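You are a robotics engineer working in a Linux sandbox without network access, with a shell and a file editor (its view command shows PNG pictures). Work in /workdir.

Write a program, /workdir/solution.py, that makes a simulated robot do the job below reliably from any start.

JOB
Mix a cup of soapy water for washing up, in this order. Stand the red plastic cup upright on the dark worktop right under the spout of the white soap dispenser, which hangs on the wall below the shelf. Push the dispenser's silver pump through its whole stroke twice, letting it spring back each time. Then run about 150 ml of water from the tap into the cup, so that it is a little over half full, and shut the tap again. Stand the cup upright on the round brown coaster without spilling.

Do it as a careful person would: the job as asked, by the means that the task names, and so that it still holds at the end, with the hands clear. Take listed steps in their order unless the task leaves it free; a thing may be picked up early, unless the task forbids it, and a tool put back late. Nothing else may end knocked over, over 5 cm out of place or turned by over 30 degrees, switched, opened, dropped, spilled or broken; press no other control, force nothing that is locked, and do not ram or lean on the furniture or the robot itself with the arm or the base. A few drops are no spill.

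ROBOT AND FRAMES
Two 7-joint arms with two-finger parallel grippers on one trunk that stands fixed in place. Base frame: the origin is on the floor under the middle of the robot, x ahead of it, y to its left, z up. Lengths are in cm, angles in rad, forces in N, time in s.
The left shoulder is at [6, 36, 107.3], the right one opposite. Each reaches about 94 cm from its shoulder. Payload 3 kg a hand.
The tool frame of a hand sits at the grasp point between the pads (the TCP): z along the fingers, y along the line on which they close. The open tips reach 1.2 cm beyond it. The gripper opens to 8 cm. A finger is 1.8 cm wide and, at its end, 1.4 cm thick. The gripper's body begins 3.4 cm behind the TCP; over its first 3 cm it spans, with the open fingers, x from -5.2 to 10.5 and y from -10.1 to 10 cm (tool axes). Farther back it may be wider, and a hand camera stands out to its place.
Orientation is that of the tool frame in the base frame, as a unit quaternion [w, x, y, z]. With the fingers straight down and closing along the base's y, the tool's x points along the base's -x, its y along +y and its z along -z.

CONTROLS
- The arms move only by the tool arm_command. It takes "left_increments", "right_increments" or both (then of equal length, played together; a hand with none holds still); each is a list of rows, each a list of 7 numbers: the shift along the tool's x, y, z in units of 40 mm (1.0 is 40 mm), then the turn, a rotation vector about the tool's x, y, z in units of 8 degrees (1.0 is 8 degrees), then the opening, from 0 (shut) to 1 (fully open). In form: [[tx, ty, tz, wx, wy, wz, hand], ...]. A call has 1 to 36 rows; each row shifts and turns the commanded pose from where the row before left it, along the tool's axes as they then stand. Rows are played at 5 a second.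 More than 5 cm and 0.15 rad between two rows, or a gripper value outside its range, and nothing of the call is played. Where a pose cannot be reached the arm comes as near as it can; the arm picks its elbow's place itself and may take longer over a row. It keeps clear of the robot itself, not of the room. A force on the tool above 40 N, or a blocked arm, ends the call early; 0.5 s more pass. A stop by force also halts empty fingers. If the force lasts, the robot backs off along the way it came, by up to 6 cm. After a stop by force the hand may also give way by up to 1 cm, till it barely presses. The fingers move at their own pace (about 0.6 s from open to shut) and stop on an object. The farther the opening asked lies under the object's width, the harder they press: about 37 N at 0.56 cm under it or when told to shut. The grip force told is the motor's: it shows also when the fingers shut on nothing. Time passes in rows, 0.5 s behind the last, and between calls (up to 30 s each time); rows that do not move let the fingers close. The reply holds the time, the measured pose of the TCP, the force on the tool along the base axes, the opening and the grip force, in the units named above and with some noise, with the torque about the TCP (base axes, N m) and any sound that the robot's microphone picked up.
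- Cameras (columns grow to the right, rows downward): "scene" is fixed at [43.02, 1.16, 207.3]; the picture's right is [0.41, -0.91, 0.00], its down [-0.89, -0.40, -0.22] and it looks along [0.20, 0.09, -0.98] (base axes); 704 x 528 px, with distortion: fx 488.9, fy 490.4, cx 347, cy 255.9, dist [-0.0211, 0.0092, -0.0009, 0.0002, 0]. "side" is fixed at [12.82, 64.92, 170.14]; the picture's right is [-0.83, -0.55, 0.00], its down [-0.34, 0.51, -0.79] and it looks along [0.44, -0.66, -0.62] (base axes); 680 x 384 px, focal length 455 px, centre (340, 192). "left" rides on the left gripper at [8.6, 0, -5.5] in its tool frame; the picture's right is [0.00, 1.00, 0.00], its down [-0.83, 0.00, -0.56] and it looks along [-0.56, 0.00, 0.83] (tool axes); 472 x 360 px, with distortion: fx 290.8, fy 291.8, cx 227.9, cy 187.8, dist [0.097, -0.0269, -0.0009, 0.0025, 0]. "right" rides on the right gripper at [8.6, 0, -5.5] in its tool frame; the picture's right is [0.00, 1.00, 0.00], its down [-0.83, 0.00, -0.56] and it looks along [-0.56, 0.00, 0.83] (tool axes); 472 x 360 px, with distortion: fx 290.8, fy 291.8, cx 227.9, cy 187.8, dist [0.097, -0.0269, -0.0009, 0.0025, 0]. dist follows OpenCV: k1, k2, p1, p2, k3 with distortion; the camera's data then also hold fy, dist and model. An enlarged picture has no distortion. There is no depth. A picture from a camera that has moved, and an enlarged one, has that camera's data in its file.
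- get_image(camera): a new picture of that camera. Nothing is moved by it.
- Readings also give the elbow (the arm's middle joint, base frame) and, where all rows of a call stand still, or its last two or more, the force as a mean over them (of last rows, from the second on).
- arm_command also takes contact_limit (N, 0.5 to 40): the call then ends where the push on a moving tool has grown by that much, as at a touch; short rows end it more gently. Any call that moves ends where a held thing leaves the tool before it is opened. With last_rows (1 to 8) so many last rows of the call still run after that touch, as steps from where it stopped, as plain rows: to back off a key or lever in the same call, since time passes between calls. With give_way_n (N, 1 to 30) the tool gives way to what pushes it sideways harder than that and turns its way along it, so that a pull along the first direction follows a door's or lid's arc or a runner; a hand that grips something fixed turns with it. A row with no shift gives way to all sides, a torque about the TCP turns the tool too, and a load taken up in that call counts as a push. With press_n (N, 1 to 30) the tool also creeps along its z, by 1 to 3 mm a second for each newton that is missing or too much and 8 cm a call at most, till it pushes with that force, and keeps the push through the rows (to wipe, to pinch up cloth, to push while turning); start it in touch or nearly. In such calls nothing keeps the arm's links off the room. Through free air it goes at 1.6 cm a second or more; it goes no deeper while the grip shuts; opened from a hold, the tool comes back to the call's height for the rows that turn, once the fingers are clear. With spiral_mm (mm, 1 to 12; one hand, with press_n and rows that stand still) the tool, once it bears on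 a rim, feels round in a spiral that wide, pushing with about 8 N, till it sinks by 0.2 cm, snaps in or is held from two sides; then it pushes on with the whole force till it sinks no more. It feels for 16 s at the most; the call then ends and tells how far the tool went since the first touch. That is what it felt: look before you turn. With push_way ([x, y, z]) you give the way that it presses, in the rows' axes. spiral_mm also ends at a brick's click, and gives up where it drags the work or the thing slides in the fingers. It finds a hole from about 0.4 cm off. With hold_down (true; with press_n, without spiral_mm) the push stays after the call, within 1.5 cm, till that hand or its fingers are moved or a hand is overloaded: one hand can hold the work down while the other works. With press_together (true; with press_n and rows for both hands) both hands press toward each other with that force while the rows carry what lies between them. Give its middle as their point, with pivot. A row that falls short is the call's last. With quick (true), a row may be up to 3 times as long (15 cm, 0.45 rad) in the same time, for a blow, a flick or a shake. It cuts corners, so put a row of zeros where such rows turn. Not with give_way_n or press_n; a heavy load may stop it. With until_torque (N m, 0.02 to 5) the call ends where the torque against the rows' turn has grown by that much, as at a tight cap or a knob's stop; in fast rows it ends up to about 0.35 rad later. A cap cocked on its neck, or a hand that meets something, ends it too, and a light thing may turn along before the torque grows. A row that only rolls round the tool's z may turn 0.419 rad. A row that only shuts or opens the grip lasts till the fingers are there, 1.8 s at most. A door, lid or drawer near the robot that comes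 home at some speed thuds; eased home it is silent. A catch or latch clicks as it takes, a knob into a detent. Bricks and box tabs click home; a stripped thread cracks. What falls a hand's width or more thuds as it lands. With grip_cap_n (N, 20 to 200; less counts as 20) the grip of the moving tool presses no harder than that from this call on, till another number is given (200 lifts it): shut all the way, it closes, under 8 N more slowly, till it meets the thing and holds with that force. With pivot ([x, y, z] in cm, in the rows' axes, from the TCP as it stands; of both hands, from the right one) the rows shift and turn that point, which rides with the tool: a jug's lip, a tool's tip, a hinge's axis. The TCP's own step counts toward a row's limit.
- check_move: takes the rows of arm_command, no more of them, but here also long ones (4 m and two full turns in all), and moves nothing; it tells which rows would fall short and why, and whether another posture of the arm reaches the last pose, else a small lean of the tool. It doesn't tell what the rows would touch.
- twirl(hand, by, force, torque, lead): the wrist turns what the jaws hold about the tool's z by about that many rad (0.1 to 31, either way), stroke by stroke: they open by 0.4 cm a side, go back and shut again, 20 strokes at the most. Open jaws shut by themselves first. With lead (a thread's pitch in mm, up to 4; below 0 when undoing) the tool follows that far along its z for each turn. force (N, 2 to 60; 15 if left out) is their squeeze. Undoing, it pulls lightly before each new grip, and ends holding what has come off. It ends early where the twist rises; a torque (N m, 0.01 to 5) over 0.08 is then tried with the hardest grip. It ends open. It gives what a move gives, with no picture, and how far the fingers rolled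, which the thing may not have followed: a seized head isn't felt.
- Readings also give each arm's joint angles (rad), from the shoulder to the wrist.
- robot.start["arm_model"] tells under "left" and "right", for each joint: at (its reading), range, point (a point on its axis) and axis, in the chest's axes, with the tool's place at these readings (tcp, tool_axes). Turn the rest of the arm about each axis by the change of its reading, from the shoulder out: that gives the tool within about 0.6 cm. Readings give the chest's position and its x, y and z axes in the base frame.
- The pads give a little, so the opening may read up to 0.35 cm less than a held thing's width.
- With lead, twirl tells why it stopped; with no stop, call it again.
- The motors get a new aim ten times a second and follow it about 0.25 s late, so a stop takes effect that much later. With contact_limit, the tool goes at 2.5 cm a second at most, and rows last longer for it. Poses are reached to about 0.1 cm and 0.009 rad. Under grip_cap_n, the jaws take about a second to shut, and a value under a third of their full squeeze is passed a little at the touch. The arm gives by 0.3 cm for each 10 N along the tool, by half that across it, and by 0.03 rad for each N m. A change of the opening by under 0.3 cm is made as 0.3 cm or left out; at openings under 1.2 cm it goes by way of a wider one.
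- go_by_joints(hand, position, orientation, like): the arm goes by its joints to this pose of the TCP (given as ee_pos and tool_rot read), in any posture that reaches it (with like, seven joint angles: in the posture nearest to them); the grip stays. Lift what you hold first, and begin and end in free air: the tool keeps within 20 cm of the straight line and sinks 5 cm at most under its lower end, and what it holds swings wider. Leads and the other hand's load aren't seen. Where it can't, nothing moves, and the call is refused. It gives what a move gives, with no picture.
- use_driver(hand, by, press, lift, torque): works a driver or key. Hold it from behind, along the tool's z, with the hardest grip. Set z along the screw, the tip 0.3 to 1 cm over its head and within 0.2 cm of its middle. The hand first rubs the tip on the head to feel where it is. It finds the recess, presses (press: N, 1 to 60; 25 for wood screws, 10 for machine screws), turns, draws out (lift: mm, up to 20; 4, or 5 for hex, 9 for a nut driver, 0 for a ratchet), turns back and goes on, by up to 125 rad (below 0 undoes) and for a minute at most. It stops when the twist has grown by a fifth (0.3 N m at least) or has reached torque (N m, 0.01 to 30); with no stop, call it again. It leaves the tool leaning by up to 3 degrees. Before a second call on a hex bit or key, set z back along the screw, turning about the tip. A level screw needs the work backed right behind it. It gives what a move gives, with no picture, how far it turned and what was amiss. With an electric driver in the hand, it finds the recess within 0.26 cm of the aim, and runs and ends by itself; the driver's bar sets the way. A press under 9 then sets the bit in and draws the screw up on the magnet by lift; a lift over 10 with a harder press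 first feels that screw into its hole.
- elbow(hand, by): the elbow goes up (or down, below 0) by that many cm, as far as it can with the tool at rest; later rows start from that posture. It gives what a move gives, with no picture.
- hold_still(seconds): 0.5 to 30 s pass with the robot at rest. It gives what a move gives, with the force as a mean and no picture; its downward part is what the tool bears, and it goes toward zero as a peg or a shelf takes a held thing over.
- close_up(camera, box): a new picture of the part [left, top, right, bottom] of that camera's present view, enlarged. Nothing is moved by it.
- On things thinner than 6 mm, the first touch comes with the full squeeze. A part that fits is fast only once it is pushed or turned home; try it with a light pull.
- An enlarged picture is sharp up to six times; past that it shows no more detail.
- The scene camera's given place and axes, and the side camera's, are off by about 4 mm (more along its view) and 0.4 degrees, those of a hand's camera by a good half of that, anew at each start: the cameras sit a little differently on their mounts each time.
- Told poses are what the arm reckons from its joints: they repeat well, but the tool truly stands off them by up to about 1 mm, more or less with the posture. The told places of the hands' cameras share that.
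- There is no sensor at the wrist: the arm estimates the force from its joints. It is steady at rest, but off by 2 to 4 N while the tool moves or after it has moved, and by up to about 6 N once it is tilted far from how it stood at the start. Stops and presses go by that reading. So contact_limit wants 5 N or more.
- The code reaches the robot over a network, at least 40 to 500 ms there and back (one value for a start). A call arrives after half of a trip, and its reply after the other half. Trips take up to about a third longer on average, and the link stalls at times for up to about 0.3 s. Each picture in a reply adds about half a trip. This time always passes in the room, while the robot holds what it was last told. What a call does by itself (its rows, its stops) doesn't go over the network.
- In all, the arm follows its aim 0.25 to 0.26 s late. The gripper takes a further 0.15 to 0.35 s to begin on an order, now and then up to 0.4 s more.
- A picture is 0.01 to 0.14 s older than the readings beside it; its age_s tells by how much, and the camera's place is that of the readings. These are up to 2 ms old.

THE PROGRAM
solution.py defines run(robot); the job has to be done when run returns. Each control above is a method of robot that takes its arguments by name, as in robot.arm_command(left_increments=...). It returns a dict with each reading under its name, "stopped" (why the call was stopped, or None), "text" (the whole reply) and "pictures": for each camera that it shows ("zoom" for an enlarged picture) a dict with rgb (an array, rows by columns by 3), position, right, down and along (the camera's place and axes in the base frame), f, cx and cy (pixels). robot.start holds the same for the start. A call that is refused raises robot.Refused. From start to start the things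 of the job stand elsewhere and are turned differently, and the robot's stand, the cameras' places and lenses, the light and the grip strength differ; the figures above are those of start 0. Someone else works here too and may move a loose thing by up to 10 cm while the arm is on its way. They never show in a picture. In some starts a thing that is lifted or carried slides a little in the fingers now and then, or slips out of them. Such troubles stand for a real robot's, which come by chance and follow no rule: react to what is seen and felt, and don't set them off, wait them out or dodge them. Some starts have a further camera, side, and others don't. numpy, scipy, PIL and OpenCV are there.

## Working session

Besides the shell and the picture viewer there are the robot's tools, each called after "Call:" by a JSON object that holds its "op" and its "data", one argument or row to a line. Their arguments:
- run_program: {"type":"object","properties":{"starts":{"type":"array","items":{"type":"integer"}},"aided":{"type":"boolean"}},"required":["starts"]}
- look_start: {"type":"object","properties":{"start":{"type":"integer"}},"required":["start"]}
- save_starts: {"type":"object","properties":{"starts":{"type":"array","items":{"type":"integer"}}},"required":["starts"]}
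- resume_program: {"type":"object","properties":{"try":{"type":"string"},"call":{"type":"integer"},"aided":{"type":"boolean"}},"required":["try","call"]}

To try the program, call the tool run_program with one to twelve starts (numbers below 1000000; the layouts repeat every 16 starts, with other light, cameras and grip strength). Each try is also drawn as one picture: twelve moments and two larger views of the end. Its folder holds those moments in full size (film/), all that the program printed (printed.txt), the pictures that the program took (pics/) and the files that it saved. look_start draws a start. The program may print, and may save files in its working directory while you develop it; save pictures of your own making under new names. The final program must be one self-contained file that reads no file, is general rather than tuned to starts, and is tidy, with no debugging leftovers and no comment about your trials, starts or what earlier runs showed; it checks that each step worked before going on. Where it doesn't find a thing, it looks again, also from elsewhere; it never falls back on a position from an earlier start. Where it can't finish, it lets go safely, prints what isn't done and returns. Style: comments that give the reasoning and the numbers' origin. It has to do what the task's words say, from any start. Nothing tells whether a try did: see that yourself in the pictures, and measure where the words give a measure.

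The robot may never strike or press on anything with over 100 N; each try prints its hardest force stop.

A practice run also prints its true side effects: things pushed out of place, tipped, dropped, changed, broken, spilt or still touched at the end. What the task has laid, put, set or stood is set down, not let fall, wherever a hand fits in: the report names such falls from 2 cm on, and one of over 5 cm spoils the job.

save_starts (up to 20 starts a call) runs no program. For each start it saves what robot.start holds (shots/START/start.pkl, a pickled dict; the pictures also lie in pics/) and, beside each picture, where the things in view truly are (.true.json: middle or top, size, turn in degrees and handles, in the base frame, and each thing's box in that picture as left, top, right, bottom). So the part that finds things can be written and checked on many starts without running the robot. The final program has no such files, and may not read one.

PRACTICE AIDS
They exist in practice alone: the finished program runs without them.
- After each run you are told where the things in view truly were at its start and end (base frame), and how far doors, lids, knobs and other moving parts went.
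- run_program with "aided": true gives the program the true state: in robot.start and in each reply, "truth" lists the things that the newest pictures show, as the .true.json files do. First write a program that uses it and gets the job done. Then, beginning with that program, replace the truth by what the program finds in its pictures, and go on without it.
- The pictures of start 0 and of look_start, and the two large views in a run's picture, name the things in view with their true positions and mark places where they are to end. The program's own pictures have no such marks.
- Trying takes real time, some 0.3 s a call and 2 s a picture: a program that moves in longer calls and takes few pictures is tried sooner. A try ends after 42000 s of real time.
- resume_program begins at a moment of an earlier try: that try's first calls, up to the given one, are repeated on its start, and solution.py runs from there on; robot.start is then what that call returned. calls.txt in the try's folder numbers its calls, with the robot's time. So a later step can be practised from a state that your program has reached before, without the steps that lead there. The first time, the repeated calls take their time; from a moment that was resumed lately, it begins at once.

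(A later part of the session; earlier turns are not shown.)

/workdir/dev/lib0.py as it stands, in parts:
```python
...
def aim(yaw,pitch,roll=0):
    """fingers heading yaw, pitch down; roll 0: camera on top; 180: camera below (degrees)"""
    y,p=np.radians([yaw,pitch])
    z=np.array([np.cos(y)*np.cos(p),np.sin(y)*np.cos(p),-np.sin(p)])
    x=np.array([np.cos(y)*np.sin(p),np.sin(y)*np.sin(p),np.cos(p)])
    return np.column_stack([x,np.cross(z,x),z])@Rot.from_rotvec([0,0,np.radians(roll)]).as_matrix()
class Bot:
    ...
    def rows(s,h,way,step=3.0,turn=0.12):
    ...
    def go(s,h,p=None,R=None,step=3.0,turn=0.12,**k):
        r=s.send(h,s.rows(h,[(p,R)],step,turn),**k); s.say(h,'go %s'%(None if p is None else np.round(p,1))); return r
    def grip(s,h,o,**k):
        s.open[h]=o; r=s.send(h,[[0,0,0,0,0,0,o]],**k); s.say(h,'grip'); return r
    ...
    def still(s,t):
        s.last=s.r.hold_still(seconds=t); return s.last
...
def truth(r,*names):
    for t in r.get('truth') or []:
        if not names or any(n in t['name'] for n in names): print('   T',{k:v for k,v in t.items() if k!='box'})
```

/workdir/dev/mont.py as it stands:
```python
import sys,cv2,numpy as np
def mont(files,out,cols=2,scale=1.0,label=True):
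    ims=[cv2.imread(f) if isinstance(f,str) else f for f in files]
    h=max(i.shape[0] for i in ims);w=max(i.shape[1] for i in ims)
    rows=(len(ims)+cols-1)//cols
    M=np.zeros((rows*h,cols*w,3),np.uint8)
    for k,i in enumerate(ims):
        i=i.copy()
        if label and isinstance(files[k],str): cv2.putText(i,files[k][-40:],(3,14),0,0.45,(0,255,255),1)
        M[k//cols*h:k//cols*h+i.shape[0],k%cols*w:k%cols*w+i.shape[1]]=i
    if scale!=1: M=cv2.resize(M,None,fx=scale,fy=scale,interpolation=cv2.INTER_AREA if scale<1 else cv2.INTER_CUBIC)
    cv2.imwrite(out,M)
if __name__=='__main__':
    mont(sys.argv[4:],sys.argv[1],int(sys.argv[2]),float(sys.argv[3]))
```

```bash
cd /workdir; ls -R runs/002_start0; grep -v "^   T" runs/002_start0/printed.txt | cut -c1-600 | head -70; cat runs/002_start0/calls.txt | cut -c1-200
```

```text
runs/002_start0:
calls.txt
film
film.png
pics
printed.txt
solution.py

runs/002_start0/film:
00_0s.png
01_0s.png
02_5s.png
03_5s.png
04_5s.png
05_5s.png
06_12s.png
07_12s.png
08_12s.png
09_12s.png
10_16s.png
11_16s.png

runs/002_start0/pics:
000_left.json
000_left.png
000_right.json
000_right.png
000_scene.json
000_scene.png
000_side.json
000_side.png
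001_zoom.json
001_zoom.png
002_zoom.json
002_zoom.png
003_zoom.json
003_zoom.png
004_zoom.json
004_zoom.png
007_right.json
007_right.png
009_right.json
009_right.png
010_zoom.json
010_zoom.png
011_side.json
011_side.png
014_left.json
014_left.png
015_zoom.json
015_zoom.png
<class 'list'> ['Refused', 'start']
2.74 times; it has an f, cx and cy of its own dict_keys(['stopped', 'text', '2.74 times; it has an f, cx and cy of its own', 'truth', 'pictures']) dict_keys(['zoom'])
right go [ 58 -33 122] t 5.2 pos [57.94, -32.94, 122.02] F [-1.4, 2.1, 0.1] gap 8.0 0.1 q [0.325, -0.473, -0.258, 2.417, -0.072, 0.494, -0.077] el [-0.2, -40.29, 139.1]
clock: 5.2
left_ee_pos: [34.53, 22.18, 145.53]
left_tool_rot: [0.0, 0.001, 1.0, 0.0]
left_ft_force: [-0.5, 0.2, -0.1]
left_ft_torque: [0.04, -0.1, -0.01]
left_finger_gap: 8.0
left_finger_force: 0.1
left_joint angles: [0.162, -0.443, 0.162, 1.463, 0.08, 2.115, 0.351]
left_elbow: [-0.31, 35.71, 139.29]
right_ee_pos: [57.94, -32.94, 122.02]
right_tool_rot: [0.339, -0.085, 0.936, 0.031]
right_ft_force: [-1.4, 2.1, 0.1]
right_ft_torque: [-0.23, -0.14, -0.14]
right_finger_gap: 8.0
right_finger_force: 0.1
right_joint angles: [0.325, -0.473, -0.258, 2.417, -0.072, 0.494, -0.077]
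right_elbow: [-0.2, -40.29, 139.1]
right joints allow a turn about the tool's z of: [2.967, -4.189]
chest position: [-0.03, 0.01, 107.28]
chest axes: [[1.0, 0.0, 0.0001], [0.0, 1.0, -0.0001], [-0.0001, 0.0001, 1.0]] dict_keys(['stopped', 'text', 'clock', 'left_ee_pos', 'left_tool_rot', 'left_ft_force', 'left_ft_torque', 'left_finger_gap', 'left_finger_force', 'left_joint angles', 'left_elbow', 'right_ee_pos', 'right_tool_rot', 'right_ft_force', 'right_ft_torque', 'right_finger_gap', 'right_finger_force', 'right_joint angles', 'right_elbow', "right joints allow a turn about the tool's z of", 'chest position', 'chest axes', 'truth', 'pictures']) dict_keys([])
taken dict_keys(['stopped', 'text', 'taken', 'truth', 'pictures'])
right go [ 68 -34 114] t 7.8 pos [68.11, -34.06, 113.95] F [-2.3, -0.5, -0.5] gap 8.0 0.0 q [0.822, -0.068, -0.822, 2.138, 0.672, 0.555, -1.105] el [12.78, -37.61, 139.21]
left go [ 58  21 130] t 12.1 pos [57.9, 20.95, 130.06] F [-0.7, -0.7, 0.5] gap 8.0 0.2 q [0.073, -0.415, 0.211, 2.161, -0.157, 0.719, 0.38] el [0.49, 34.7, 139.51]
left hand would fall short: row 1 (row 1: joint 7 at its end (1 is at the shoulder); short by 0.1 cm and 0.192 rad; another posture of the arm reaches the last pose)
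every row is in reach
clock: 15.7
left_ee_pos: [57.92, 20.97, 130.01]
left_tool_rot: [0.343, -0.001, 0.939, -0.001]
left_ft_force: [-0.5, -0.5, 0.1]
left_mean force: [-0.33, -0.62, 0.1]
left_ft_torque: [-0.12, 0.04, 0.24]
left_finger_gap: 8.0
left_finger_force: 0.1
left_joint angles: [0.073, -0.417, 0.211, 2.162, -0.157, 0.719, 0.38]
left_elbow: [0.49, 34.7, 139.51]
right_ee_pos: [68.06, -34.1, 113.96]
right_tool_rot: [0.328, -0.277, 0.897, 0.103]
right_ft_force: [-1.6, -0.3, -0.9]
right_mean force: [-1.56, -0.39, -0.92]
right_ft_torque: [-0.09, -0.23, 0.03]
right_finger_gap: 8.0
right_finger_force: 0.0
right_joint angles: [0.82, -0.07, -0.82, 2.142, 0.667, 0.553, -1.101]
right_elbow: [12.69, -37.61, 139.21]
chest position: [-0.01, -0.0, 107.28]
chest axes: [[1.0, 0.0, 0.0], [0.0, 1.0, 0.0], [0.0, 0.0, 1.0]]
1 0.2 s close_up
2 0.8 s close_up
3 1.3 s close_up
4 1.8 s close_up
5 5.2 s arm_command
6 5.5 s get_image
7 7.8 s arm_command
8 8.1 s get_image
9 8.6 s close_up
10 9.0 s get_image
11 12.1 s arm_command
12 12.4 s get_image
13 13.0 s close_up
14 13.5 s check_move
15 13.9 s check_move
16 15.7 s hold_still
```

View /workdir/runs/002_start0/film.png

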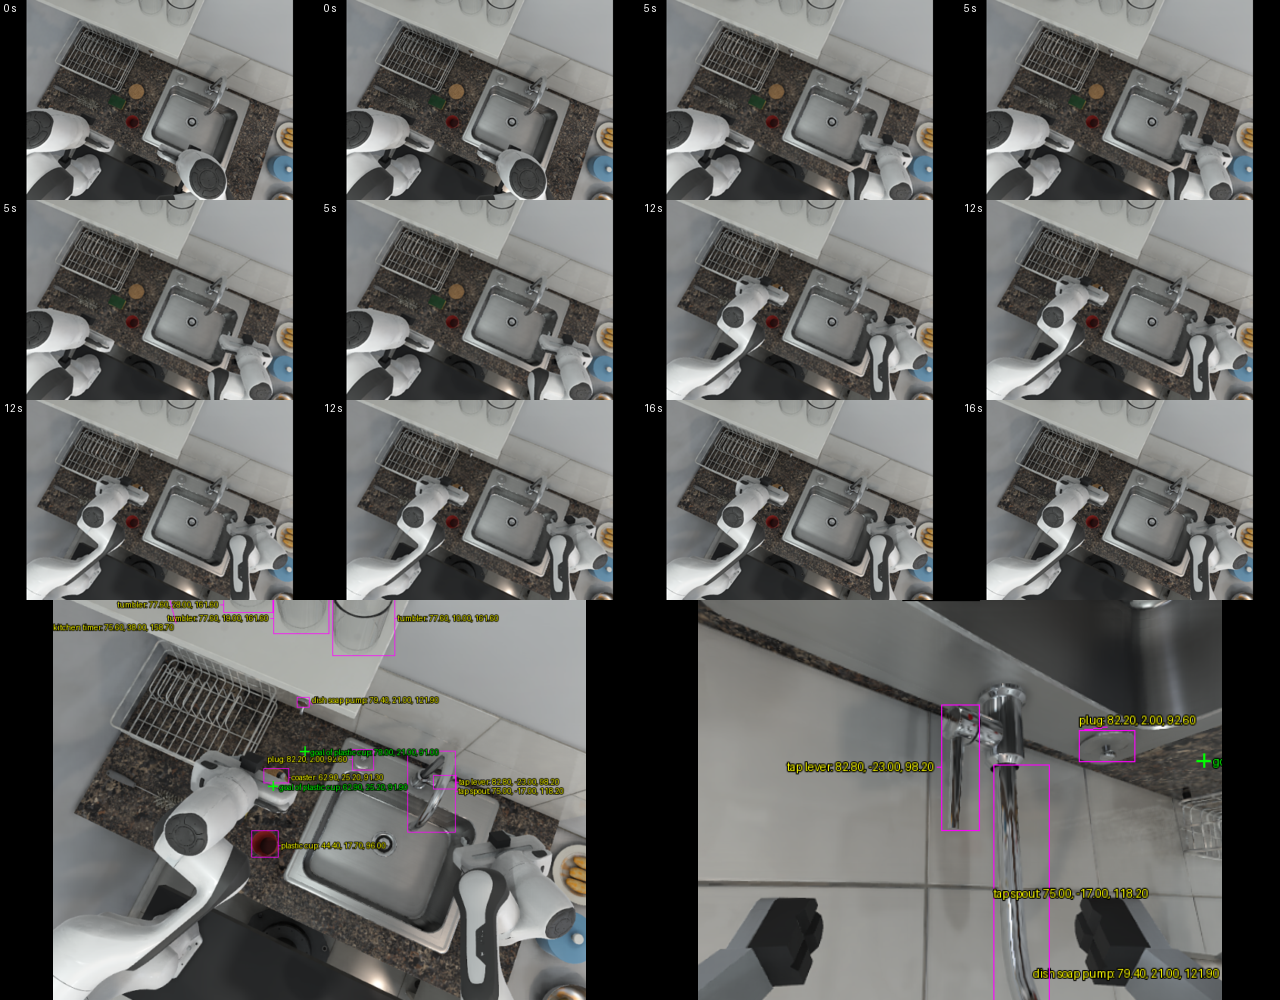

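```bash
cd /workdir; P=runs/002_start0/pics; cat $P/001_zoom.json; echo; cat $P/010_zoom.json; python3 -c "
import cv2,glob
for f in sorted(glob.glob('$P/*zoom.png')): print(f,cv2.imread(f).shape)"; python3 dev/mont.py dev/m1.jpg 3 1 $P/001_zoom.png $P/002_zoom.png $P/003_zoom.png $P/004_zoom.png $P/007_right.png $P/010_zoom.png $P/011_side.png $P/014_left.png $P/015_zoom.png
```

```text
{"position": [12.82, 64.92, 170.14], "right": [-0.8337, -0.5522, 0.0], "down": [-0.3399, 0.5131, -0.7882], "along": [0.4353, -0.6571, -0.6154], "f": 1247.3, "cx": 381.1, "cy": 362.1, "age_s": 0.032}
{"position": [59.81, -39.79, 112.59], "right": [-0.5658, 0.8245, 0.0019], "down": [0.2236, 0.1512, 0.9628], "along": [0.7937, 0.5452, -0.27], "f": 526.9, "cx": 223.9, "cy": 157.0, "age_s": 0.024}runs/002_start0/pics/001_zoom.png (384, 680, 3)
runs/002_start0/pics/002_zoom.png (384, 680, 3)
runs/002_start0/pics/003_zoom.png (384, 680, 3)
runs/002_start0/pics/004_zoom.png (384, 680, 3)
runs/002_start0/pics/010_zoom.png (357, 472, 3)
runs/002_start0/pics/015_zoom.png (357, 472, 3)
```

View /workdir/dev/m1.jpg

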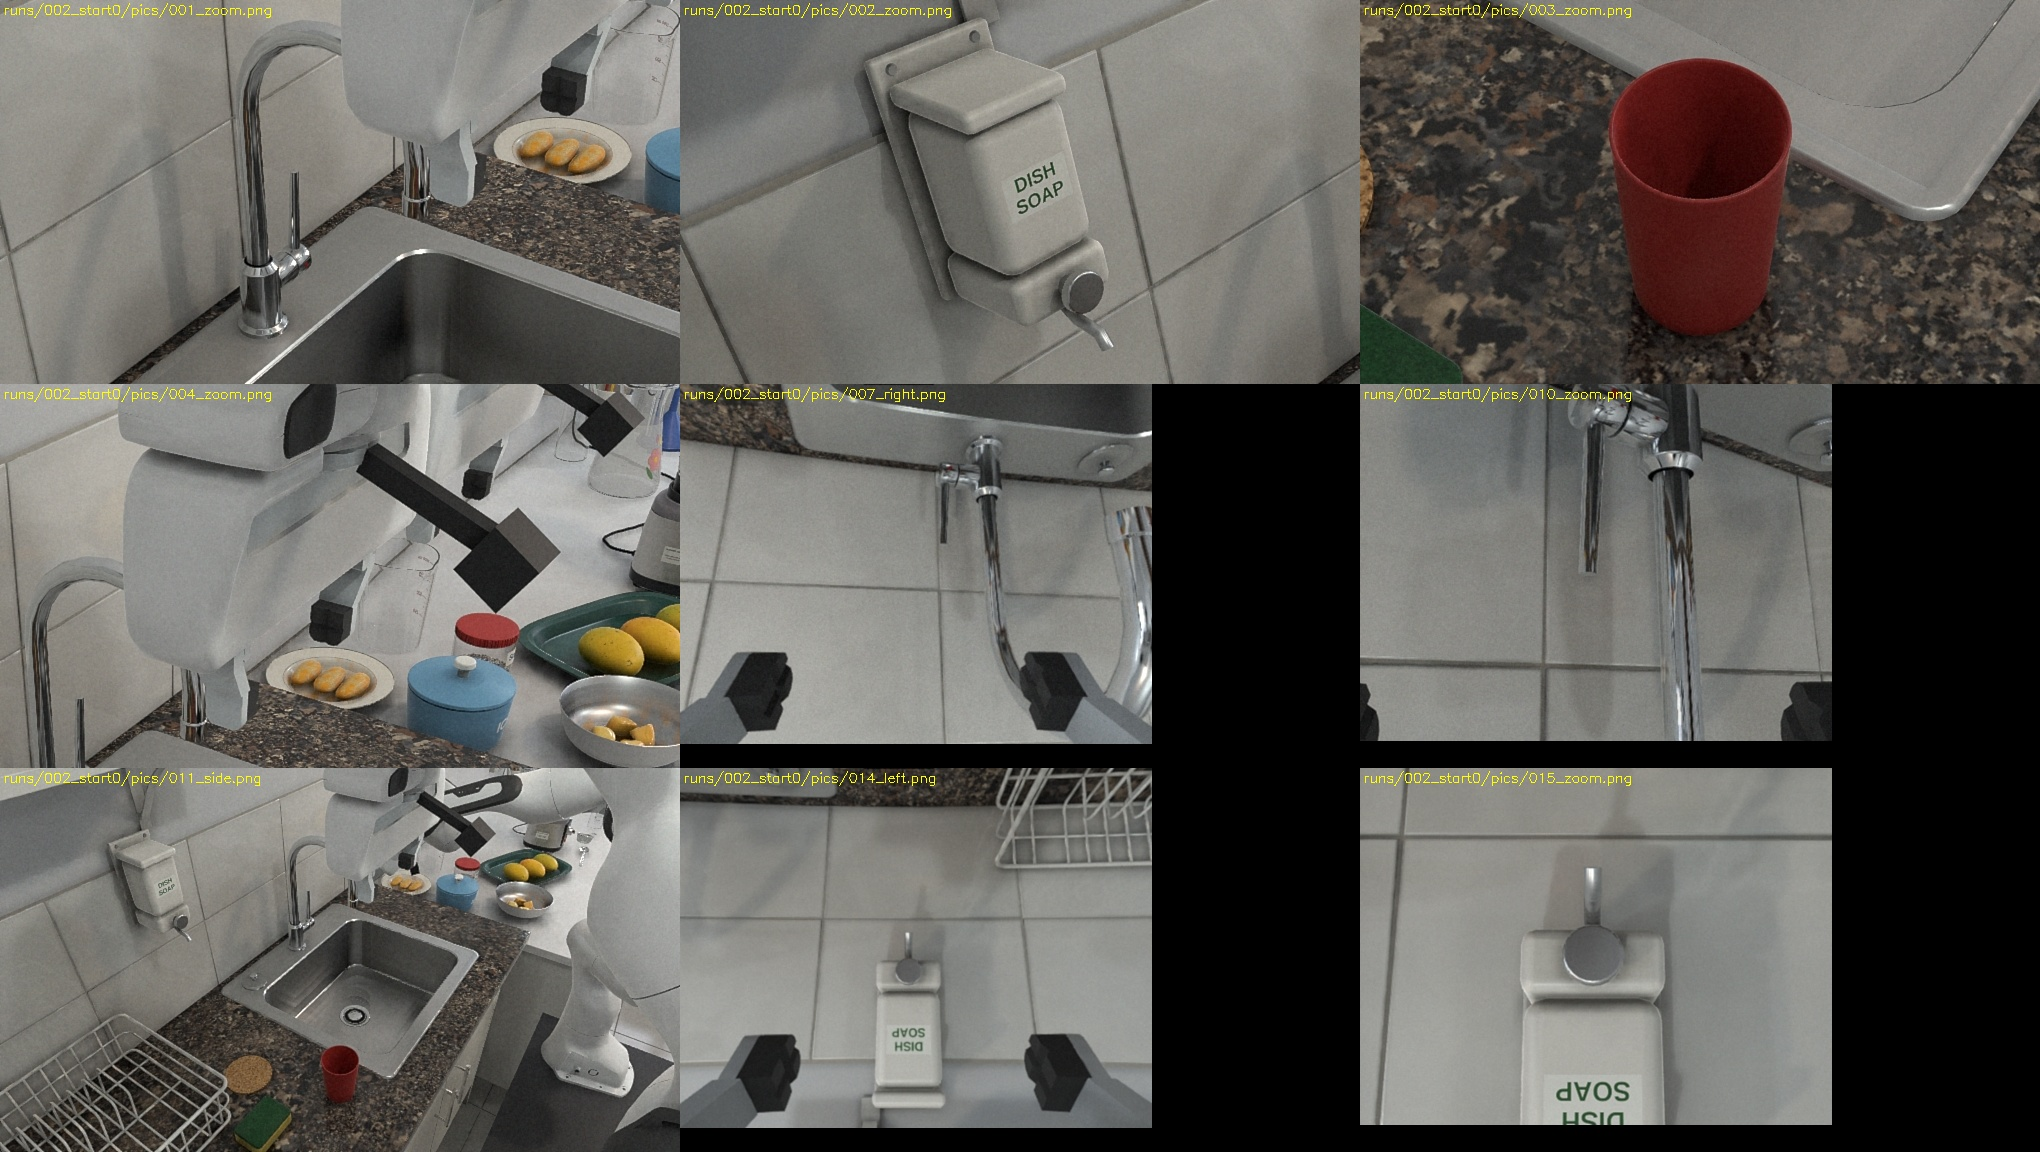

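```bash
cd /workdir; cat > dev/kin.py <<'E'
import sys; sys.path.insert(0,'/workdir/dev')
from lib0 import *
S=pickle.load(open('/workdir/shots/0/start.pkl','rb'))
M={h:{k:np.array(v,float) for k,v in S['arm_model'][h].items()} for h in('left','right')}
CH=np.array([0,0,107.3])
def rod(a,t):
    K=np.array([[0,-a[2],a[1]],[a[2],0,-a[0]],[-a[1],a[0],0]]); return np.eye(3)+np.sin(t)*K+(1-np.cos(t))*K@K
def fk(h,q):
    m=M[h]; R=np.eye(3); t=np.zeros(3); P=[];A=[]
    for i in range(7):
        P.append(R@m['point'][i]+t+CH); A.append(R@m['axis'][i])
        Ri=rod(m['axis'][i],q[i]-m['at'][i]); t=t+R@(m['point'][i]-Ri@m['point'][i]); R=R@Ri
    return R@m['tcp']+t+CH, R@m['tool_axes'].T, np.array(P),np.array(A)
def ik(h,p,R,q,it=80,bias=0.0):
    q=np.array(q,float); lo,hi=M[h]['range'].T
    for k in range(it):
        p0,R0,P,A=fk(h,q)
        e=np.r_[(p-p0)/30,cv2.Rodrigues(R@R0.T)[0].ravel()]
        if np.linalg.norm(e)<2e-4 and k>0: return q,True
        J=np.vstack([np.cross(A,p0-P).T/30,A.T])
        w=1/(1+np.abs((hi-lo)**2*(2*q-hi-lo)/(4*(hi-q+1e-3)**2*(q-lo+1e-3)**2))*bias)
        dq=w*(J.T@np.linalg.solve((J*w)@J.T+1e-4*np.eye(6),e))
        dq*=min(1,0.3/np.abs(dq).max()); q=np.clip(q+dq,lo,hi)
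    return q,False
def margin(h,q):
    lo,hi=M[h]['range'].T; return np.minimum(q-lo,hi-q).min()
if __name__=='__main__':
    rng=np.random.default_rng(0); h='left'; lo,hi=M[h]['range'].T
    for x,y in [(27,18),(27,30),(32,29),(35,12),(37,17),(41,28),(45,18),(55,30)]:
        print(x,y)
        for yaw in [-150,-120,-90,-60,-30,0,30,60,90]:
            best=None
            for k in range(25):
                q,ok=ik(h,np.array([x,y,99.5]),aim(yaw,45,180),np.clip(M[h]['at']+rng.normal(0,0.9,7),lo,hi),it=40)
                if ok:
                    P=fk(h,q)[2]
                    if P[3,2]<112 or P[4,2]<103 or abs(q[4])>2.3: continue
                    if best is None or margin(h,q)>best[0]: best=(margin(h,q),q,P)
            if best and best[0]>0.1: print('   ',yaw,round(best[0],2),best[1].round(1),best[2][3].round(),best[2][4].round())
E
python3 dev/kin.py
```

```text
27 18
    -150 0.34 [-0.6 -0.6  0.9  2.7  0.8  1.7 -2.8] [ -3.  23. 136.] [ 33.  25. 120.]
    -120 0.11 [-0.2 -0.7  0.5  2.9  1.   1.5 -2.4] [ -8.  29. 136.] [ 27.  29. 119.]
    60 0.22 [-0.1 -1.4  1.3  2.8  0.5  1.3  1.4] [-24.  25. 114.] [ 12.   9. 113.]
    90 0.29 [-0.4 -1.3  1.3  2.6  0.4  1.6  1.8] [-18.  18. 119.] [ 18.   5. 115.]
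27 30
    -150 0.29 [-0.5 -0.5  0.5  2.8  0.5  1.7 -3. ] [ -0.  28. 138.] [ 34.  36. 120.]
    -120 0.13 [-0.5 -0.7  0.3  2.9  0.7  1.6 -2.7] [ -5.  27. 137.] [ 28.  40. 120.]
    90 0.25 [-1.1  1.5  2.   2.8 -1.   2.4 -2.9] [ 27.  60. 114.] [ 29.  21. 120.]
32 29
    -150 0.45 [-1.1 -0.6  1.   2.6  0.6  1.8 -3.1] [  6.  21. 136.] [ 39.  33. 120.]
    -120 0.25 [-0.4 -0.5  0.2  2.8  0.7  1.5 -2.6] [ -0.  31. 139.] [ 33.  39. 119.]
    90 0.23 [-0.5 -1.4  1.3  2.8  0.5  1.3  1.5] [-16.  13. 116.] [ 23.  14. 114.]
35 12
    -150 0.58 [ 0.  -0.1  0.4  2.5  0.6  1.4 -2.5] [  9.  33. 140.] [ 41.  21. 119.]
    -120 0.42 [-1.1 -1.2  1.2  2.6  1.5  2.1 -2.6] [ -1.   8. 122.] [ 36.  22. 119.]
    -90 0.17 [-0.5 -0.8  0.9  2.9  1.6  1.4 -2.1] [ -9.  21. 132.] [ 27.  23. 117.]
    -60 0.13 [ 1.1 -0.5 -0.2  2.9  1.8  0.  -2. ] [  3.  45. 139.] [ 22.  19. 117.]
    -30 0.14 [ 0.1 -0.7  1.1  2.9  2.   0.1 -1.3] [-11.  30. 134.] [ 17.  13. 112.]
    0 0.1 [ 1.  -0.6 -0.2  2.9 -1.4  0.6  1.9] [  2.  45. 138.] [ 23.  20. 116.]
    30 0.23 [-0.2 -1.3  1.4  2.8  0.7  0.8  1. ] [-21.  21. 117.] [ 16.   9. 111.]
    60 0.46 [-0.4 -1.2  1.4  2.6  0.4  1.1  1.5] [-16.  17. 121.] [ 20.   3. 114.]
    90 0.38 [-0.7 -1.3  1.5  2.3  0.5  1.6  1.7] [-11.  10. 116.] [ 26.  -2. 115.]
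37 17
    -150 0.62 [-0.8 -0.2  1.   2.4  0.7  1.5 -2.7] [  9.  29. 139.] [ 43.  25. 120.]
    -120 0.42 [-0.8 -0.5  1.   2.6  1.1  1.5 -2.5] [  3.  23. 137.] [ 37.  28. 119.]
    -90 0.19 [-1.  -1.3  1.1  2.8  1.6  1.9 -2.2] [ -4.   8. 120.] [ 30.  28. 118.]
    -60 0.19 [ 1.  -0.4 -1.   2.8 -1.8 -0.4  0.8] [  8.  47. 138.] [ 33.  37. 110.]
    -30 0.11 [ 0.9 -0.6 -0.6  2.9 -2.1  0.1  1.7] [  2.  49. 137.] [ 29.  32. 115.]
    30 0.13 [ 0.2 -0.6  0.6  2.9 -0.7  0.6  1.9] [ -7.  34. 137.] [ 22.  18. 116.]
    60 0.34 [-0.4 -0.9  1.3  2.7  0.1  0.9  1.7] [-12.  21. 130.] [ 23.   9. 115.]
    90 0.4 [-0.7 -1.2  1.4  2.4  0.5  1.4  1.7] [-10.  10. 119.] [ 28.   3. 115.]
41 28
    -150 0.71 [-1.4 -0.2  1.4  2.3  0.5  1.6 -2.9] [ 13.  30. 139.] [ 47.  34. 120.]
    -120 0.56 [-1.4 -0.6  1.2  2.5  1.   1.7 -2.8] [ 11.  20. 135.] [ 43.  37. 120.]
    -90 0.3 [-0.6 -0.4  0.5  2.7  1.1  1.3 -2.3] [  3.  29. 139.] [ 35.  38. 118.]
    60 0.22 [ 2.5  1.4 -1.7  2.8  0.7  0.9  1. ] [-13.  11. 115.] [ 26.  16. 111.]
    90 0.45 [-0.9 -1.3  1.4  2.6  0.5  1.2  1.5] [ -6.   8. 118.] [ 32.  13. 113.]
45 18
    -150 0.88 [ 1.4  0.3 -1.2  2.2  0.7  1.6 -2.8] [ 16.  26. 137.] [ 51.  25. 120.]
    -120 0.7 [-1.5 -1.   1.4  2.3  1.3  2.  -2.7] [ 12.  10. 127.] [ 46.  28. 120.]
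    -90 0.42 [-0.8 -0.4  0.9  2.6  1.3  1.2 -2.2] [  5.  25. 138.] [ 38.  29. 118.]
    -60 0.26 [-0.3 -0.5  0.6  2.8  1.6  0.7 -2. ] [ -0.  29. 139.] [ 32.  25. 116.]
    -30 0.29 [-0.3 -0.5  0.9  2.7  2.   0.2 -1.8] [ -2.  27. 138.] [ 29.  17. 115.]
    0 0.39 [-0.6 -0.5  1.4  2.6  2.  -0.2 -1.1] [ -1.  22. 136.] [ 27.  10. 111.]
    30 0.31 [-0.7 -1.3  1.5  2.7  1.1  0.6  0.5] [-13.  11. 116.] [ 25.  12. 109.]
    60 0.49 [-0.8 -1.1  1.5  2.6  0.4  0.9  1.3] [ -8.  11. 122.] [ 30.   8. 113.]
    90 0.38 [-1.  -1.3  1.5  2.3  0.6  1.4  1.5] [ -3.   6. 115.] [ 36.   3. 114.]
55 30
    -150 1.18 [-0.9  0.5  1.   1.8  0.   1.6 -2.4] [ 24.  47. 132.] [ 61.  40. 119.]
    -120 1.01 [ 0.7  0.3 -0.9  2.   0.8  1.6 -2.6] [ 21.  31. 136.] [ 56.  40. 119.]
    -90 0.73 [ 1.1  0.1 -1.2  2.3  0.9  1.2 -2.3] [ 15.  35. 139.] [ 48.  41. 118.]
    -60 0.52 [-0.9 -0.2  0.9  2.5  1.3  0.9 -2.1] [ 10.  31. 139.] [ 42.  36. 117.]
    -30 0.47 [ 0.3 -0.2 -0.1  2.6  1.7  0.2 -2. ] [  9.  36. 140.] [ 40.  29. 117.]
    0 0.56 [-1.1 -0.4  1.4  2.5  2.2  0.1 -1.7] [  9.  23. 137.] [ 41.  21. 115.]
    30 0.35 [-1.1 -0.7  1.5  2.7  0.7  0.   0.4] [  5.  14. 132.] [ 36.  23. 108.]
    60 0.55 [-1.2 -1.2  1.6  2.5  0.7  0.7  0.9] [  3.   6. 120.] [ 40.  17. 110.]
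    90 0.54 [-1.4 -1.   1.6  2.2  0.3  1.1  1.5] [  9.   8. 123.] [ 46.  15. 114.]
```

```bash
cd /workdir; cat dev/lib0.py - > solution.py <<'E'
def longrows(b,h,way):
    return b.rows(h,way,step=15,turn=0.3)
def run(robot):
    b=Bot(robot)
    b.go('left',[58,20,120],aim(0,55,180))
    # right camera looks along +y at the left hand
    b.go('right',[50,-12,135],aim(45,70,180))
    b.go('right',[52,-6,123],aim(88,56,180))
    robot.get_image(camera='right')
    robot.close_up(camera='right',box=[90,60,370,300])
    b.go('right',[50,-12,135],aim(45,70,180))
    b.go('right',[48,-25,135],aim(45,70,180))
    for p in (45,55,65):
      print('pitch',p)
      for x,y in [(27,18),(27,30),(32,29),(35,12),(37,17),(41,28),(45,18),(55,30),(65,25),(83,11)]:
        out=[]
        for yaw in [-150,-120,-90,-60,-30,0,30,60,90]:
            mid=np.array([58,20,120])*.6+np.array([x,y,105])*.4
            t=robot.check_move(left_increments=longrows(b,'left',[(None,aim(yaw/2,p,180)),(mid,aim(yaw,p,180)),([x,y,99],None)]))['text']
            out.append(f'{yaw:5d}' if 'every row' in t else '    .')
        print(x,y,''.join(out))
E
```

```text
(no output)
```

Call:
{"op": "run_program", "data": {
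  "starts": [0],
  "aided": true
}}

```text
start 0: the program ran to its end; ended at 110 s after 277 calls; force stops 0; side effects: none; picture: runs/003_start0/film.png
truly, at the start (base frame, cm): plastic cup middle [44.4, 17.7, 96.0], turned 91.0 degrees; spot under the soap dispenser top [78.0, 21.0, 91.0], turned -90.0 degrees; dish soap pump middle [79.4, 21.0, 121.9], slid to -0.0 (shut 0.0, open 1.1); coaster middle [62.9, 25.2, 91.3], turned 157.0 degrees; tap spout middle [75.0, -17.0, 118.2], turned to 0.0 degrees (shut 0.0, open 60.0)
truly, at the end (base frame, cm): plastic cup middle [44.4, 17.7, 96.0], turned 91.0 degrees; spot under the soap dispenser top [78.0, 21.0, 91.0], turned -90.0 degrees; dish soap pump middle [79.4, 21.0, 121.9], slid to -0.0 (shut 0.0, open 1.1); coaster middle [62.9, 25.2, 91.3], turned 157.0 degrees; sponge middle [51.6, 33.0, 92.6]; tap spout middle [75.0, -17.0, 118.2], turned to 0.0 degrees (shut 0.0, open 60.0); plug middle [82.2, 2.0, 92.6], turned -90.0 degrees; tumbler middle [77.6, 19.0, 161.6], turned -90.0 degrees
truly, parts that move: dish soap pump slides from 0 (shut) to 11 (open) mm: -0 at the start, -0 to -0 on the way, -0 at the end; tap spout turns from 0 (shut) to 60 (open) degrees: 0 at the start, 0 to 0 on the way, 0 at the end; tap lever turns from 0 (shut) to 40 (open) degrees: 0 at the start, 0 to 0 on the way, 0 at the end
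left go [ 58  20 120] t 3.1 pos [57.97, 20.03, 120.05] F [-0.7, -1.6, -0.5] gap 8.0 0.1 q [0.058, -0.353, 0.25, 2.311, -0.162, 0.599, 0.428] el [2.51, 34.2, 139.7]
right go [ 50 -12 135] t 5.6 pos [49.99, -11.95, 134.97] F [-1.7, 1.1, 0.0] gap 8.0 0.0 q [0.464, -0.33, -0.003, 1.81, 0.11, 1.332, -0.333] el [3.9, -37.08, 139.9]
right go [ 52  -6 123] t 7.9 pos [51.94, -6.04, 123.02] F [0.5, -1.0, -0.5] gap 8.0 0.0 q [0.637, -0.218, -0.19, 2.028, 0.552, 1.094, -1.293] el [7.79, -36.59, 139.9]
right go [ 50 -12 135] t 11.3 pos [50.03, -11.95, 135.0] F [0.7, 0.1, 0.0] gap 8.0 0.1 q [0.457, -0.326, 0.002, 1.805, 0.11, 1.337, -0.328] el [3.89, -36.99, 139.9]
right go [ 48 -25 135] t 13.2 pos [48.1, -24.91, 134.98] F [-0.5, 0.4, 0.3] gap 8.0 0.0 q [0.389, -0.508, -0.15, 1.946, 0.105, 1.4, -0.538] el [-1.2, -40.3, 138.89]
pitch 45
27 18  -150 -120    .    .    .    .   30   60   90
27 30  -150 -120    .    .    .    .    .    .   90
32 29  -150 -120  -90    .    .    .    .   60   90
35 12  -150 -120  -90  -60  -30    0   30   60   90
37 17  -150 -120  -90  -60  -30    0   30   60   90
41 28  -150 -120  -90  -60  -30    0   30   60   90
45 18  -150 -120  -90  -60  -30    0   30   60   90
55 30  -150 -120  -90  -60  -30    0   30   60   90
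65 25  -150 -120  -90  -60  -30    0   30   60   90
83 11     .    .  -90  -60  -30    0   30   60    .
pitch 55
27 18  -150 -120    .    .    .    .   30   60   90
27 30  -150 -120    .    .    .    .    .    .   90
32 29  -150 -120  -90    .    .    .    .   60   90
35 12  -150 -120  -90  -60  -30    0   30   60   90
37 17  -150 -120  -90  -60  -30    0   30   60   90
41 28  -150 -120  -90  -60  -30    0   30   60   90
45 18  -150 -120  -90  -60  -30    0   30   60   90
55 30  -150 -120  -90  -60  -30    0   30   60   90
65 25  -150 -120  -90  -60  -30    0   30   60   90
83 11     .    .  -90  -60  -30    0   30   60    .
pitch 65
27 18  -150 -120  -90    .    .    .   30   60   90
27 30  -150 -120    .    .    .    .    .    .   90
32 29  -150 -120  -90    .    .    .    .   60   90
35 12  -150 -120  -90  -60  -30    0   30   60   90
37 17  -150 -120  -90  -60  -30    0   30   60   90
41 28  -150 -120  -90  -60  -30    0   30   60   90
45 18  -150 -120  -90  -60  -30    0   30   60   90
55 30  -150 -120  -90  -60  -30    0   30   60   90
65 25  -150 -120  -90  -60  -30    0   30   60   90
83 11     .    .  -90  -60  -30    0   30   60    .
```

```bash
cd /workdir; P=runs/003_start0/pics; ls $P; python3 dev/mont.py dev/m1.jpg 2 1.5 $P/00[1-9]_*.png
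```

```text
000_left.json
000_left.png
000_right.json
000_right.png
000_scene.json
000_scene.png
000_side.json
000_side.png
005_right.json
005_right.png
006_zoom.json
006_zoom.png
```

View /workdir/dev/m1.jpg

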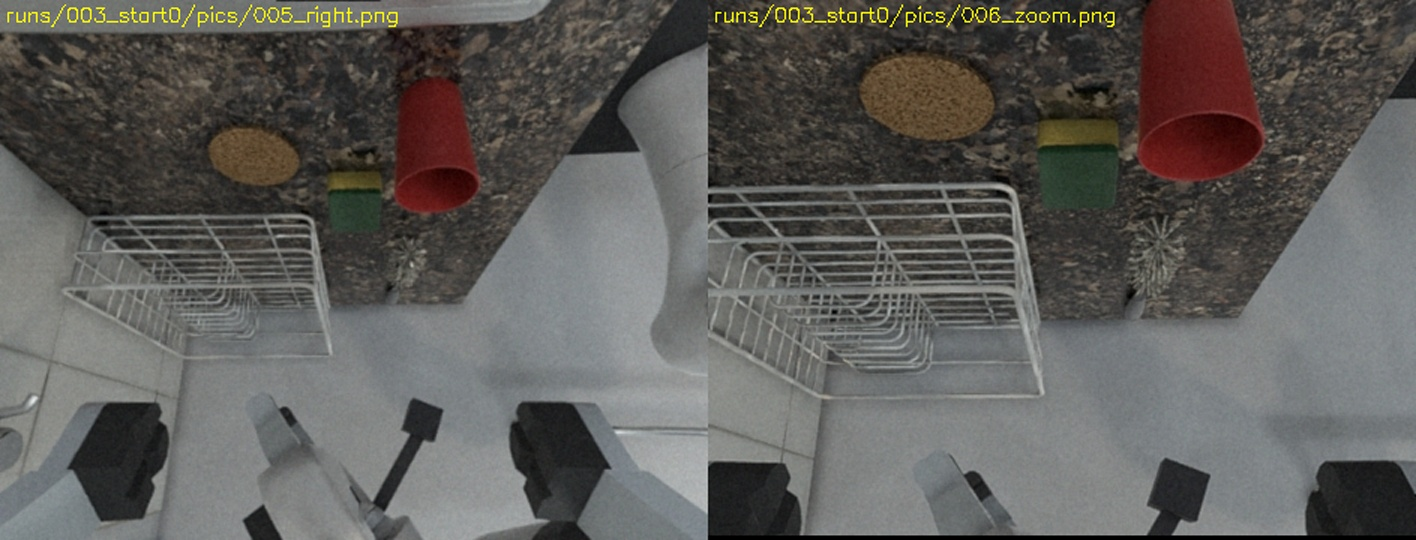

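```bash
cd /workdir; cat dev/lib0.py - > solution.py <<'E'
def T(r,n): return [t for t in r['truth'] if t['name']==n][0]
def run(robot):
    b=Bot(robot)
    cup=np.array(T(robot.start,'plastic cup')['centre']); spot=np.array(T(robot.start,'spot under the soap dispenser')['top'])
    off=spot-[78,21,91]
    b.go('left',[58,20,112],aim(-90,55,180))
    b.go('right',[50,-12,135],aim(45,70,180))
    b.go('right',[56,-6,123],aim(88,56,180))
    robot.get_image(camera='right')
    b.go('left',[60,18,110],aim(0,90,180))
    robot.get_image(camera='right')
    b.go('right',[50,-12,135],aim(65,80,180))
    def tcp(c,yaw,dz=0):
        R=aim(yaw,45,180); return np.array([c[0],c[1],99.1+dz])-0.8*R[:,2],R
    p,R=tcp(cup,30)
    hd=np.array([R[0,2],R[1,2],0]); hd/=np.linalg.norm(hd)
    b.go('left',p-7*hd+[0,0,10],R)
    b.go('left',p-7*hd+[0,0,3],R)
    robot.get_image(camera='left')
    b.go('left',p-2*hd,R,step=1)
    b.go('left',p,R,step=0.7)
    robot.get_image(camera='left')
    b.grip('left',0,grip_cap_n=20)
    truth(robot.get_image(camera='left'),'cup')
    print(b.still(2)['left_mean force'])
    b.go('left',p+[0,0,2],R,step=0.5)
    print(b.still(2)['left_mean force'])
    truth(robot.get_image(camera='right'),'cup')
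    p,R=tcp(spot,0)
    hd=np.array([1.,0,0])
    b.go('left',p+[0,0,2],R,step=1.5)
    truth(robot.get_image(camera='left'),'cup')
    b.go('left',p+[0,0,0.4],R,step=0.5)
    b.go('left',p+[0,0,-0.3],R,step=0.07,contact_limit=5)
    b.grip('left',1)
    b.go('left',p-2*hd,R,step=0.7)
    b.go('left',p-8*hd+[0,0,3],R,step=1.5)
    truth(robot.get_image(camera='left'),'cup')
    pump=np.array([78.8,21,121.9])+off
    b.go('left',pump-[10,0,0],aim(0,45,180))
    robot.get_image(camera='left')
    b.grip('left',0)
    R=aim(0,15,180)
    b.go('left',pump-[3,0,-0.3],R)
    for k in range(14):
        b.go('left',pump+[-1.8+0.2*k,0,0.3],R,step=0.1)
        r=b.still(0.5); print(r['left_mean force']); truth(r,'pump')
        if abs(r['left_mean force'][0])>28: break
    robot.get_image(camera='right')
    b.go('left',pump-[3,0,-0.3],R,step=0.5)
    r=b.go('left',pump+[1.0,0,0.3],R,step=0.15,contact_limit=30); print(r['text']); truth(r,'pump')
    b.go('left',pump-[10,0,0],R,step=1)
    b.grip('left',1)
    p,R=tcp(spot,0)
    b.go('left',p-8*hd+[0,0,3],R,step=2)
    b.go('left',p-2*hd,R,step=1)
    b.go('left',p,R,step=0.7)
    b.grip('left',0,grip_cap_n=20)
    b.go('left',p+[0,0,2],R,step=0.5)
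    lev=np.array([82.8,-23.5,104.8])+off
    RR=aim(25,35,180)
    b.go('right',[50,-38,128],aim(25,50,180))
    b.go('right',lev-RR[:,2]*10,RR)
    robot.get_image(camera='right')
    b.grip('right',0.4)
    b.go('right',lev-RR[:,2]*0.3,RR,step=1,contact_limit=8)
    truth(robot.get_image(camera='right'),'lever')
    b.grip('right',0,grip_cap_n=20)
    b.go('left',*tcp(np.array([60,12,0])+off,-20,2),step=1.5)
    b.go('left',*tcp(np.array([63.8-1.3*.7,-17+1.3*.7,0])+off,-45,2),step=1.5)
    truth(robot.get_image(camera='side'),'lever','cup')
    truth(robot.get_image(camera='scene'),'lever','cup')
    truth(robot.get_image(camera='right'),'lever')
    for k in range(6): r=b.still(1); print(r['clock'],r['left_mean force'],r['left_ft_force'],r['left_ft_torque'])
E
```

```text
(no output)
```

Call:
{"op": "run_program", "data": {
  "starts": [0],
  "aided": true
}}

```text
start 0: the program ran to its end; ended at 157 s after 83 calls; force stops 4, the hardest at 40 N; side effects: sink sink tap spout was changed; beaker is still touched; sink sink tap lever is still touched; picture: runs/004_start0/film.png
truly, at the start (base frame, cm): plastic cup middle [44.4, 17.7, 96.0], turned 91.0 degrees; spot under the soap dispenser top [78.0, 21.0, 91.0], turned -90.0 degrees; dish soap pump middle [79.4, 21.0, 121.9], slid to -0.0 (shut 0.0, open 1.1); coaster middle [62.9, 25.2, 91.3], turned 157.0 degrees; tap spout middle [75.0, -17.0, 118.2], turned to 0.0 degrees (shut 0.0, open 60.0)
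truly, at the end (base frame, cm): plastic cup middle [62.8, -16.2, 98.0], turned 16.0 degrees; spot under the soap dispenser top [78.0, 21.0, 91.0], turned -90.0 degrees; dish soap pump middle [79.4, 21.0, 121.9], slid to -0.0 (shut 0.0, open 1.1); coaster middle [62.9, 25.2, 91.3], turned 157.0 degrees; tap lever middle [82.8, -23.0, 98.2], turned to 0.1 degrees (shut 0.0, open 40.0); tap spout middle [75.1, -15.5, 118.2], turned to -10.9 degrees (shut 0.0, open 60.0); plug middle [82.2, 2.0, 92.6], turned -90.0 degrees
truly, parts that move: dish soap pump slides from 0 (shut) to 11 (open) mm: -0 at the start, -0 to 11 on the way, -0 at the end; tap spout turns from 0 (shut) to 60 (open) degrees: 0 at the start, -10.9 to 0 on the way, -10.9 at the end; tap lever turns from 0 (shut) to 40 (open) degrees: 0 at the start, 0 to 0.1 on the way, 0.1 at the end
 [ 75.4 -27.  110.5] t 126.2 pos [75.29, -26.89, 110.47] F [-2.6, 0.9, -0.8] gap 8.0 0.1 q [0.799, 0.255, -0.667, 1.948, 1.529, 0.325, -1.569] el [19.6, -29.29, 136.21]
right grip t 128.7 pos [75.29, -26.89, 110.44] F [-2.1, 0.5, -0.7] gap 3.17 0.0 q [0.799, 0.255, -0.667, 1.948, 1.529, 0.323, -1.567] el [19.6, -29.29, 136.21]
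right go [ 82.6 -23.6 105. ] t 133.5 pos [82.6, -23.57, 104.97] F [-2.8, -1.6, 0.2] gap 3.17 0.1 q [0.719, 0.583, -0.634, 1.662, 1.665, 0.407, -1.538] el [26.49, -24.6, 130.0]
   T {'name': 'tap lever', 'centre': [82.8, -23.0, 98.2], 'handles': [[82.8, -23.5, 104.8]], 'moves': 'turns', 'axis': [0.0, -1.0, 0.0], 'pivot': [82.8, -21.6, 96.2], 'now': 0.0, 'shut_open': [0.0, 40.0]}
right grip t 136.1 pos [82.59, -23.53, 104.99] F [-3.4, 0.0, 0.0] gap 1.22 18.3 q [0.716, 0.581, -0.632, 1.663, 1.665, 0.419, -1.531] el [26.49, -24.71, 130.09]
left go [ 59.5  12.2 101.7] t 139.8 pos [59.44, 12.27, 101.71] F [-0.1, -1.3, -0.4] gap 7.18 16.8 q [-1.096, 0.478, 1.452, 2.309, -1.765, 0.337, 1.424] el [20.28, 46.0, 134.9]
left go [ 62.5 -15.7 101.7] t 144.5 pos [62.38, -15.77, 101.63] F [0.1, -0.2, -1.1] gap 7.18 17.7 q [-0.22, 0.955, 1.166, 1.693, -1.581, 0.52, 0.873] el [34.71, 34.6, 122.9]
   T {'name': 'plastic cup', 'centre': [62.8, -16.2, 98.0], 'size': [7.4, 7.2, 10.0], 'yaw': 16.0, 'tilt': 0, 'foot_top_z': [93.0, 103.1]}
   T {'name': 'tap lever', 'centre': [82.8, -23.0, 98.2], 'handles': [[82.8, -23.5, 104.7]], 'moves': 'turns', 'axis': [0.0, -1.0, 0.0], 'pivot': [82.8, -21.6, 96.2], 'now': 0.1, 'shut_open': [0.0, 40.0]}
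   T {'name': 'plastic cup', 'centre': [62.8, -16.2, 98.0], 'size': [7.4, 7.2, 10.0], 'yaw': 16.0, 'tilt': 0, 'foot_top_z': [93.0, 103.1]}
   T {'name': 'tap lever', 'centre': [82.8, -23.0, 98.2], 'handles': [[82.8, -23.5, 104.7]], 'moves': 'turns', 'axis': [0.0, -1.0, 0.0], 'pivot': [82.8, -21.6, 96.2], 'now': 0.1, 'shut_open': [0.0, 40.0]}
   T {'name': 'tap lever', 'centre': [82.8, -23.0, 98.2], 'handles': [[82.8, -23.5, 104.7]], 'moves': 'turns', 'axis': [0.0, -1.0, 0.0], 'pivot': [82.8, -21.6, 96.2], 'now': 0.1, 'shut_open': [0.0, 40.0]}
148.0 [0.16, -0.2, -1.14] [0.2, -0.2, -1.2] [-0.26, 0.08, 0.33]
149.8 [0.18, -0.2, -1.16] [0.1, -0.4, -1.2] [-0.23, 0.07, 0.34]
151.8 [0.16, -0.2, -1.15] [0.1, -0.1, -1.1] [-0.26, 0.09, 0.34]
153.7 [0.19, -0.19, -1.15] [0.2, -0.2, -1.2] [-0.24, 0.08, 0.34]
155.5 [0.2, -0.19, -1.16] [0.2, -0.1, -1.2] [-0.26, 0.09, 0.34]
157.3 [0.2, -0.21, -1.15] [-0.1, -0.2, -1.2] [-0.25, 0.07, 0.36]
```

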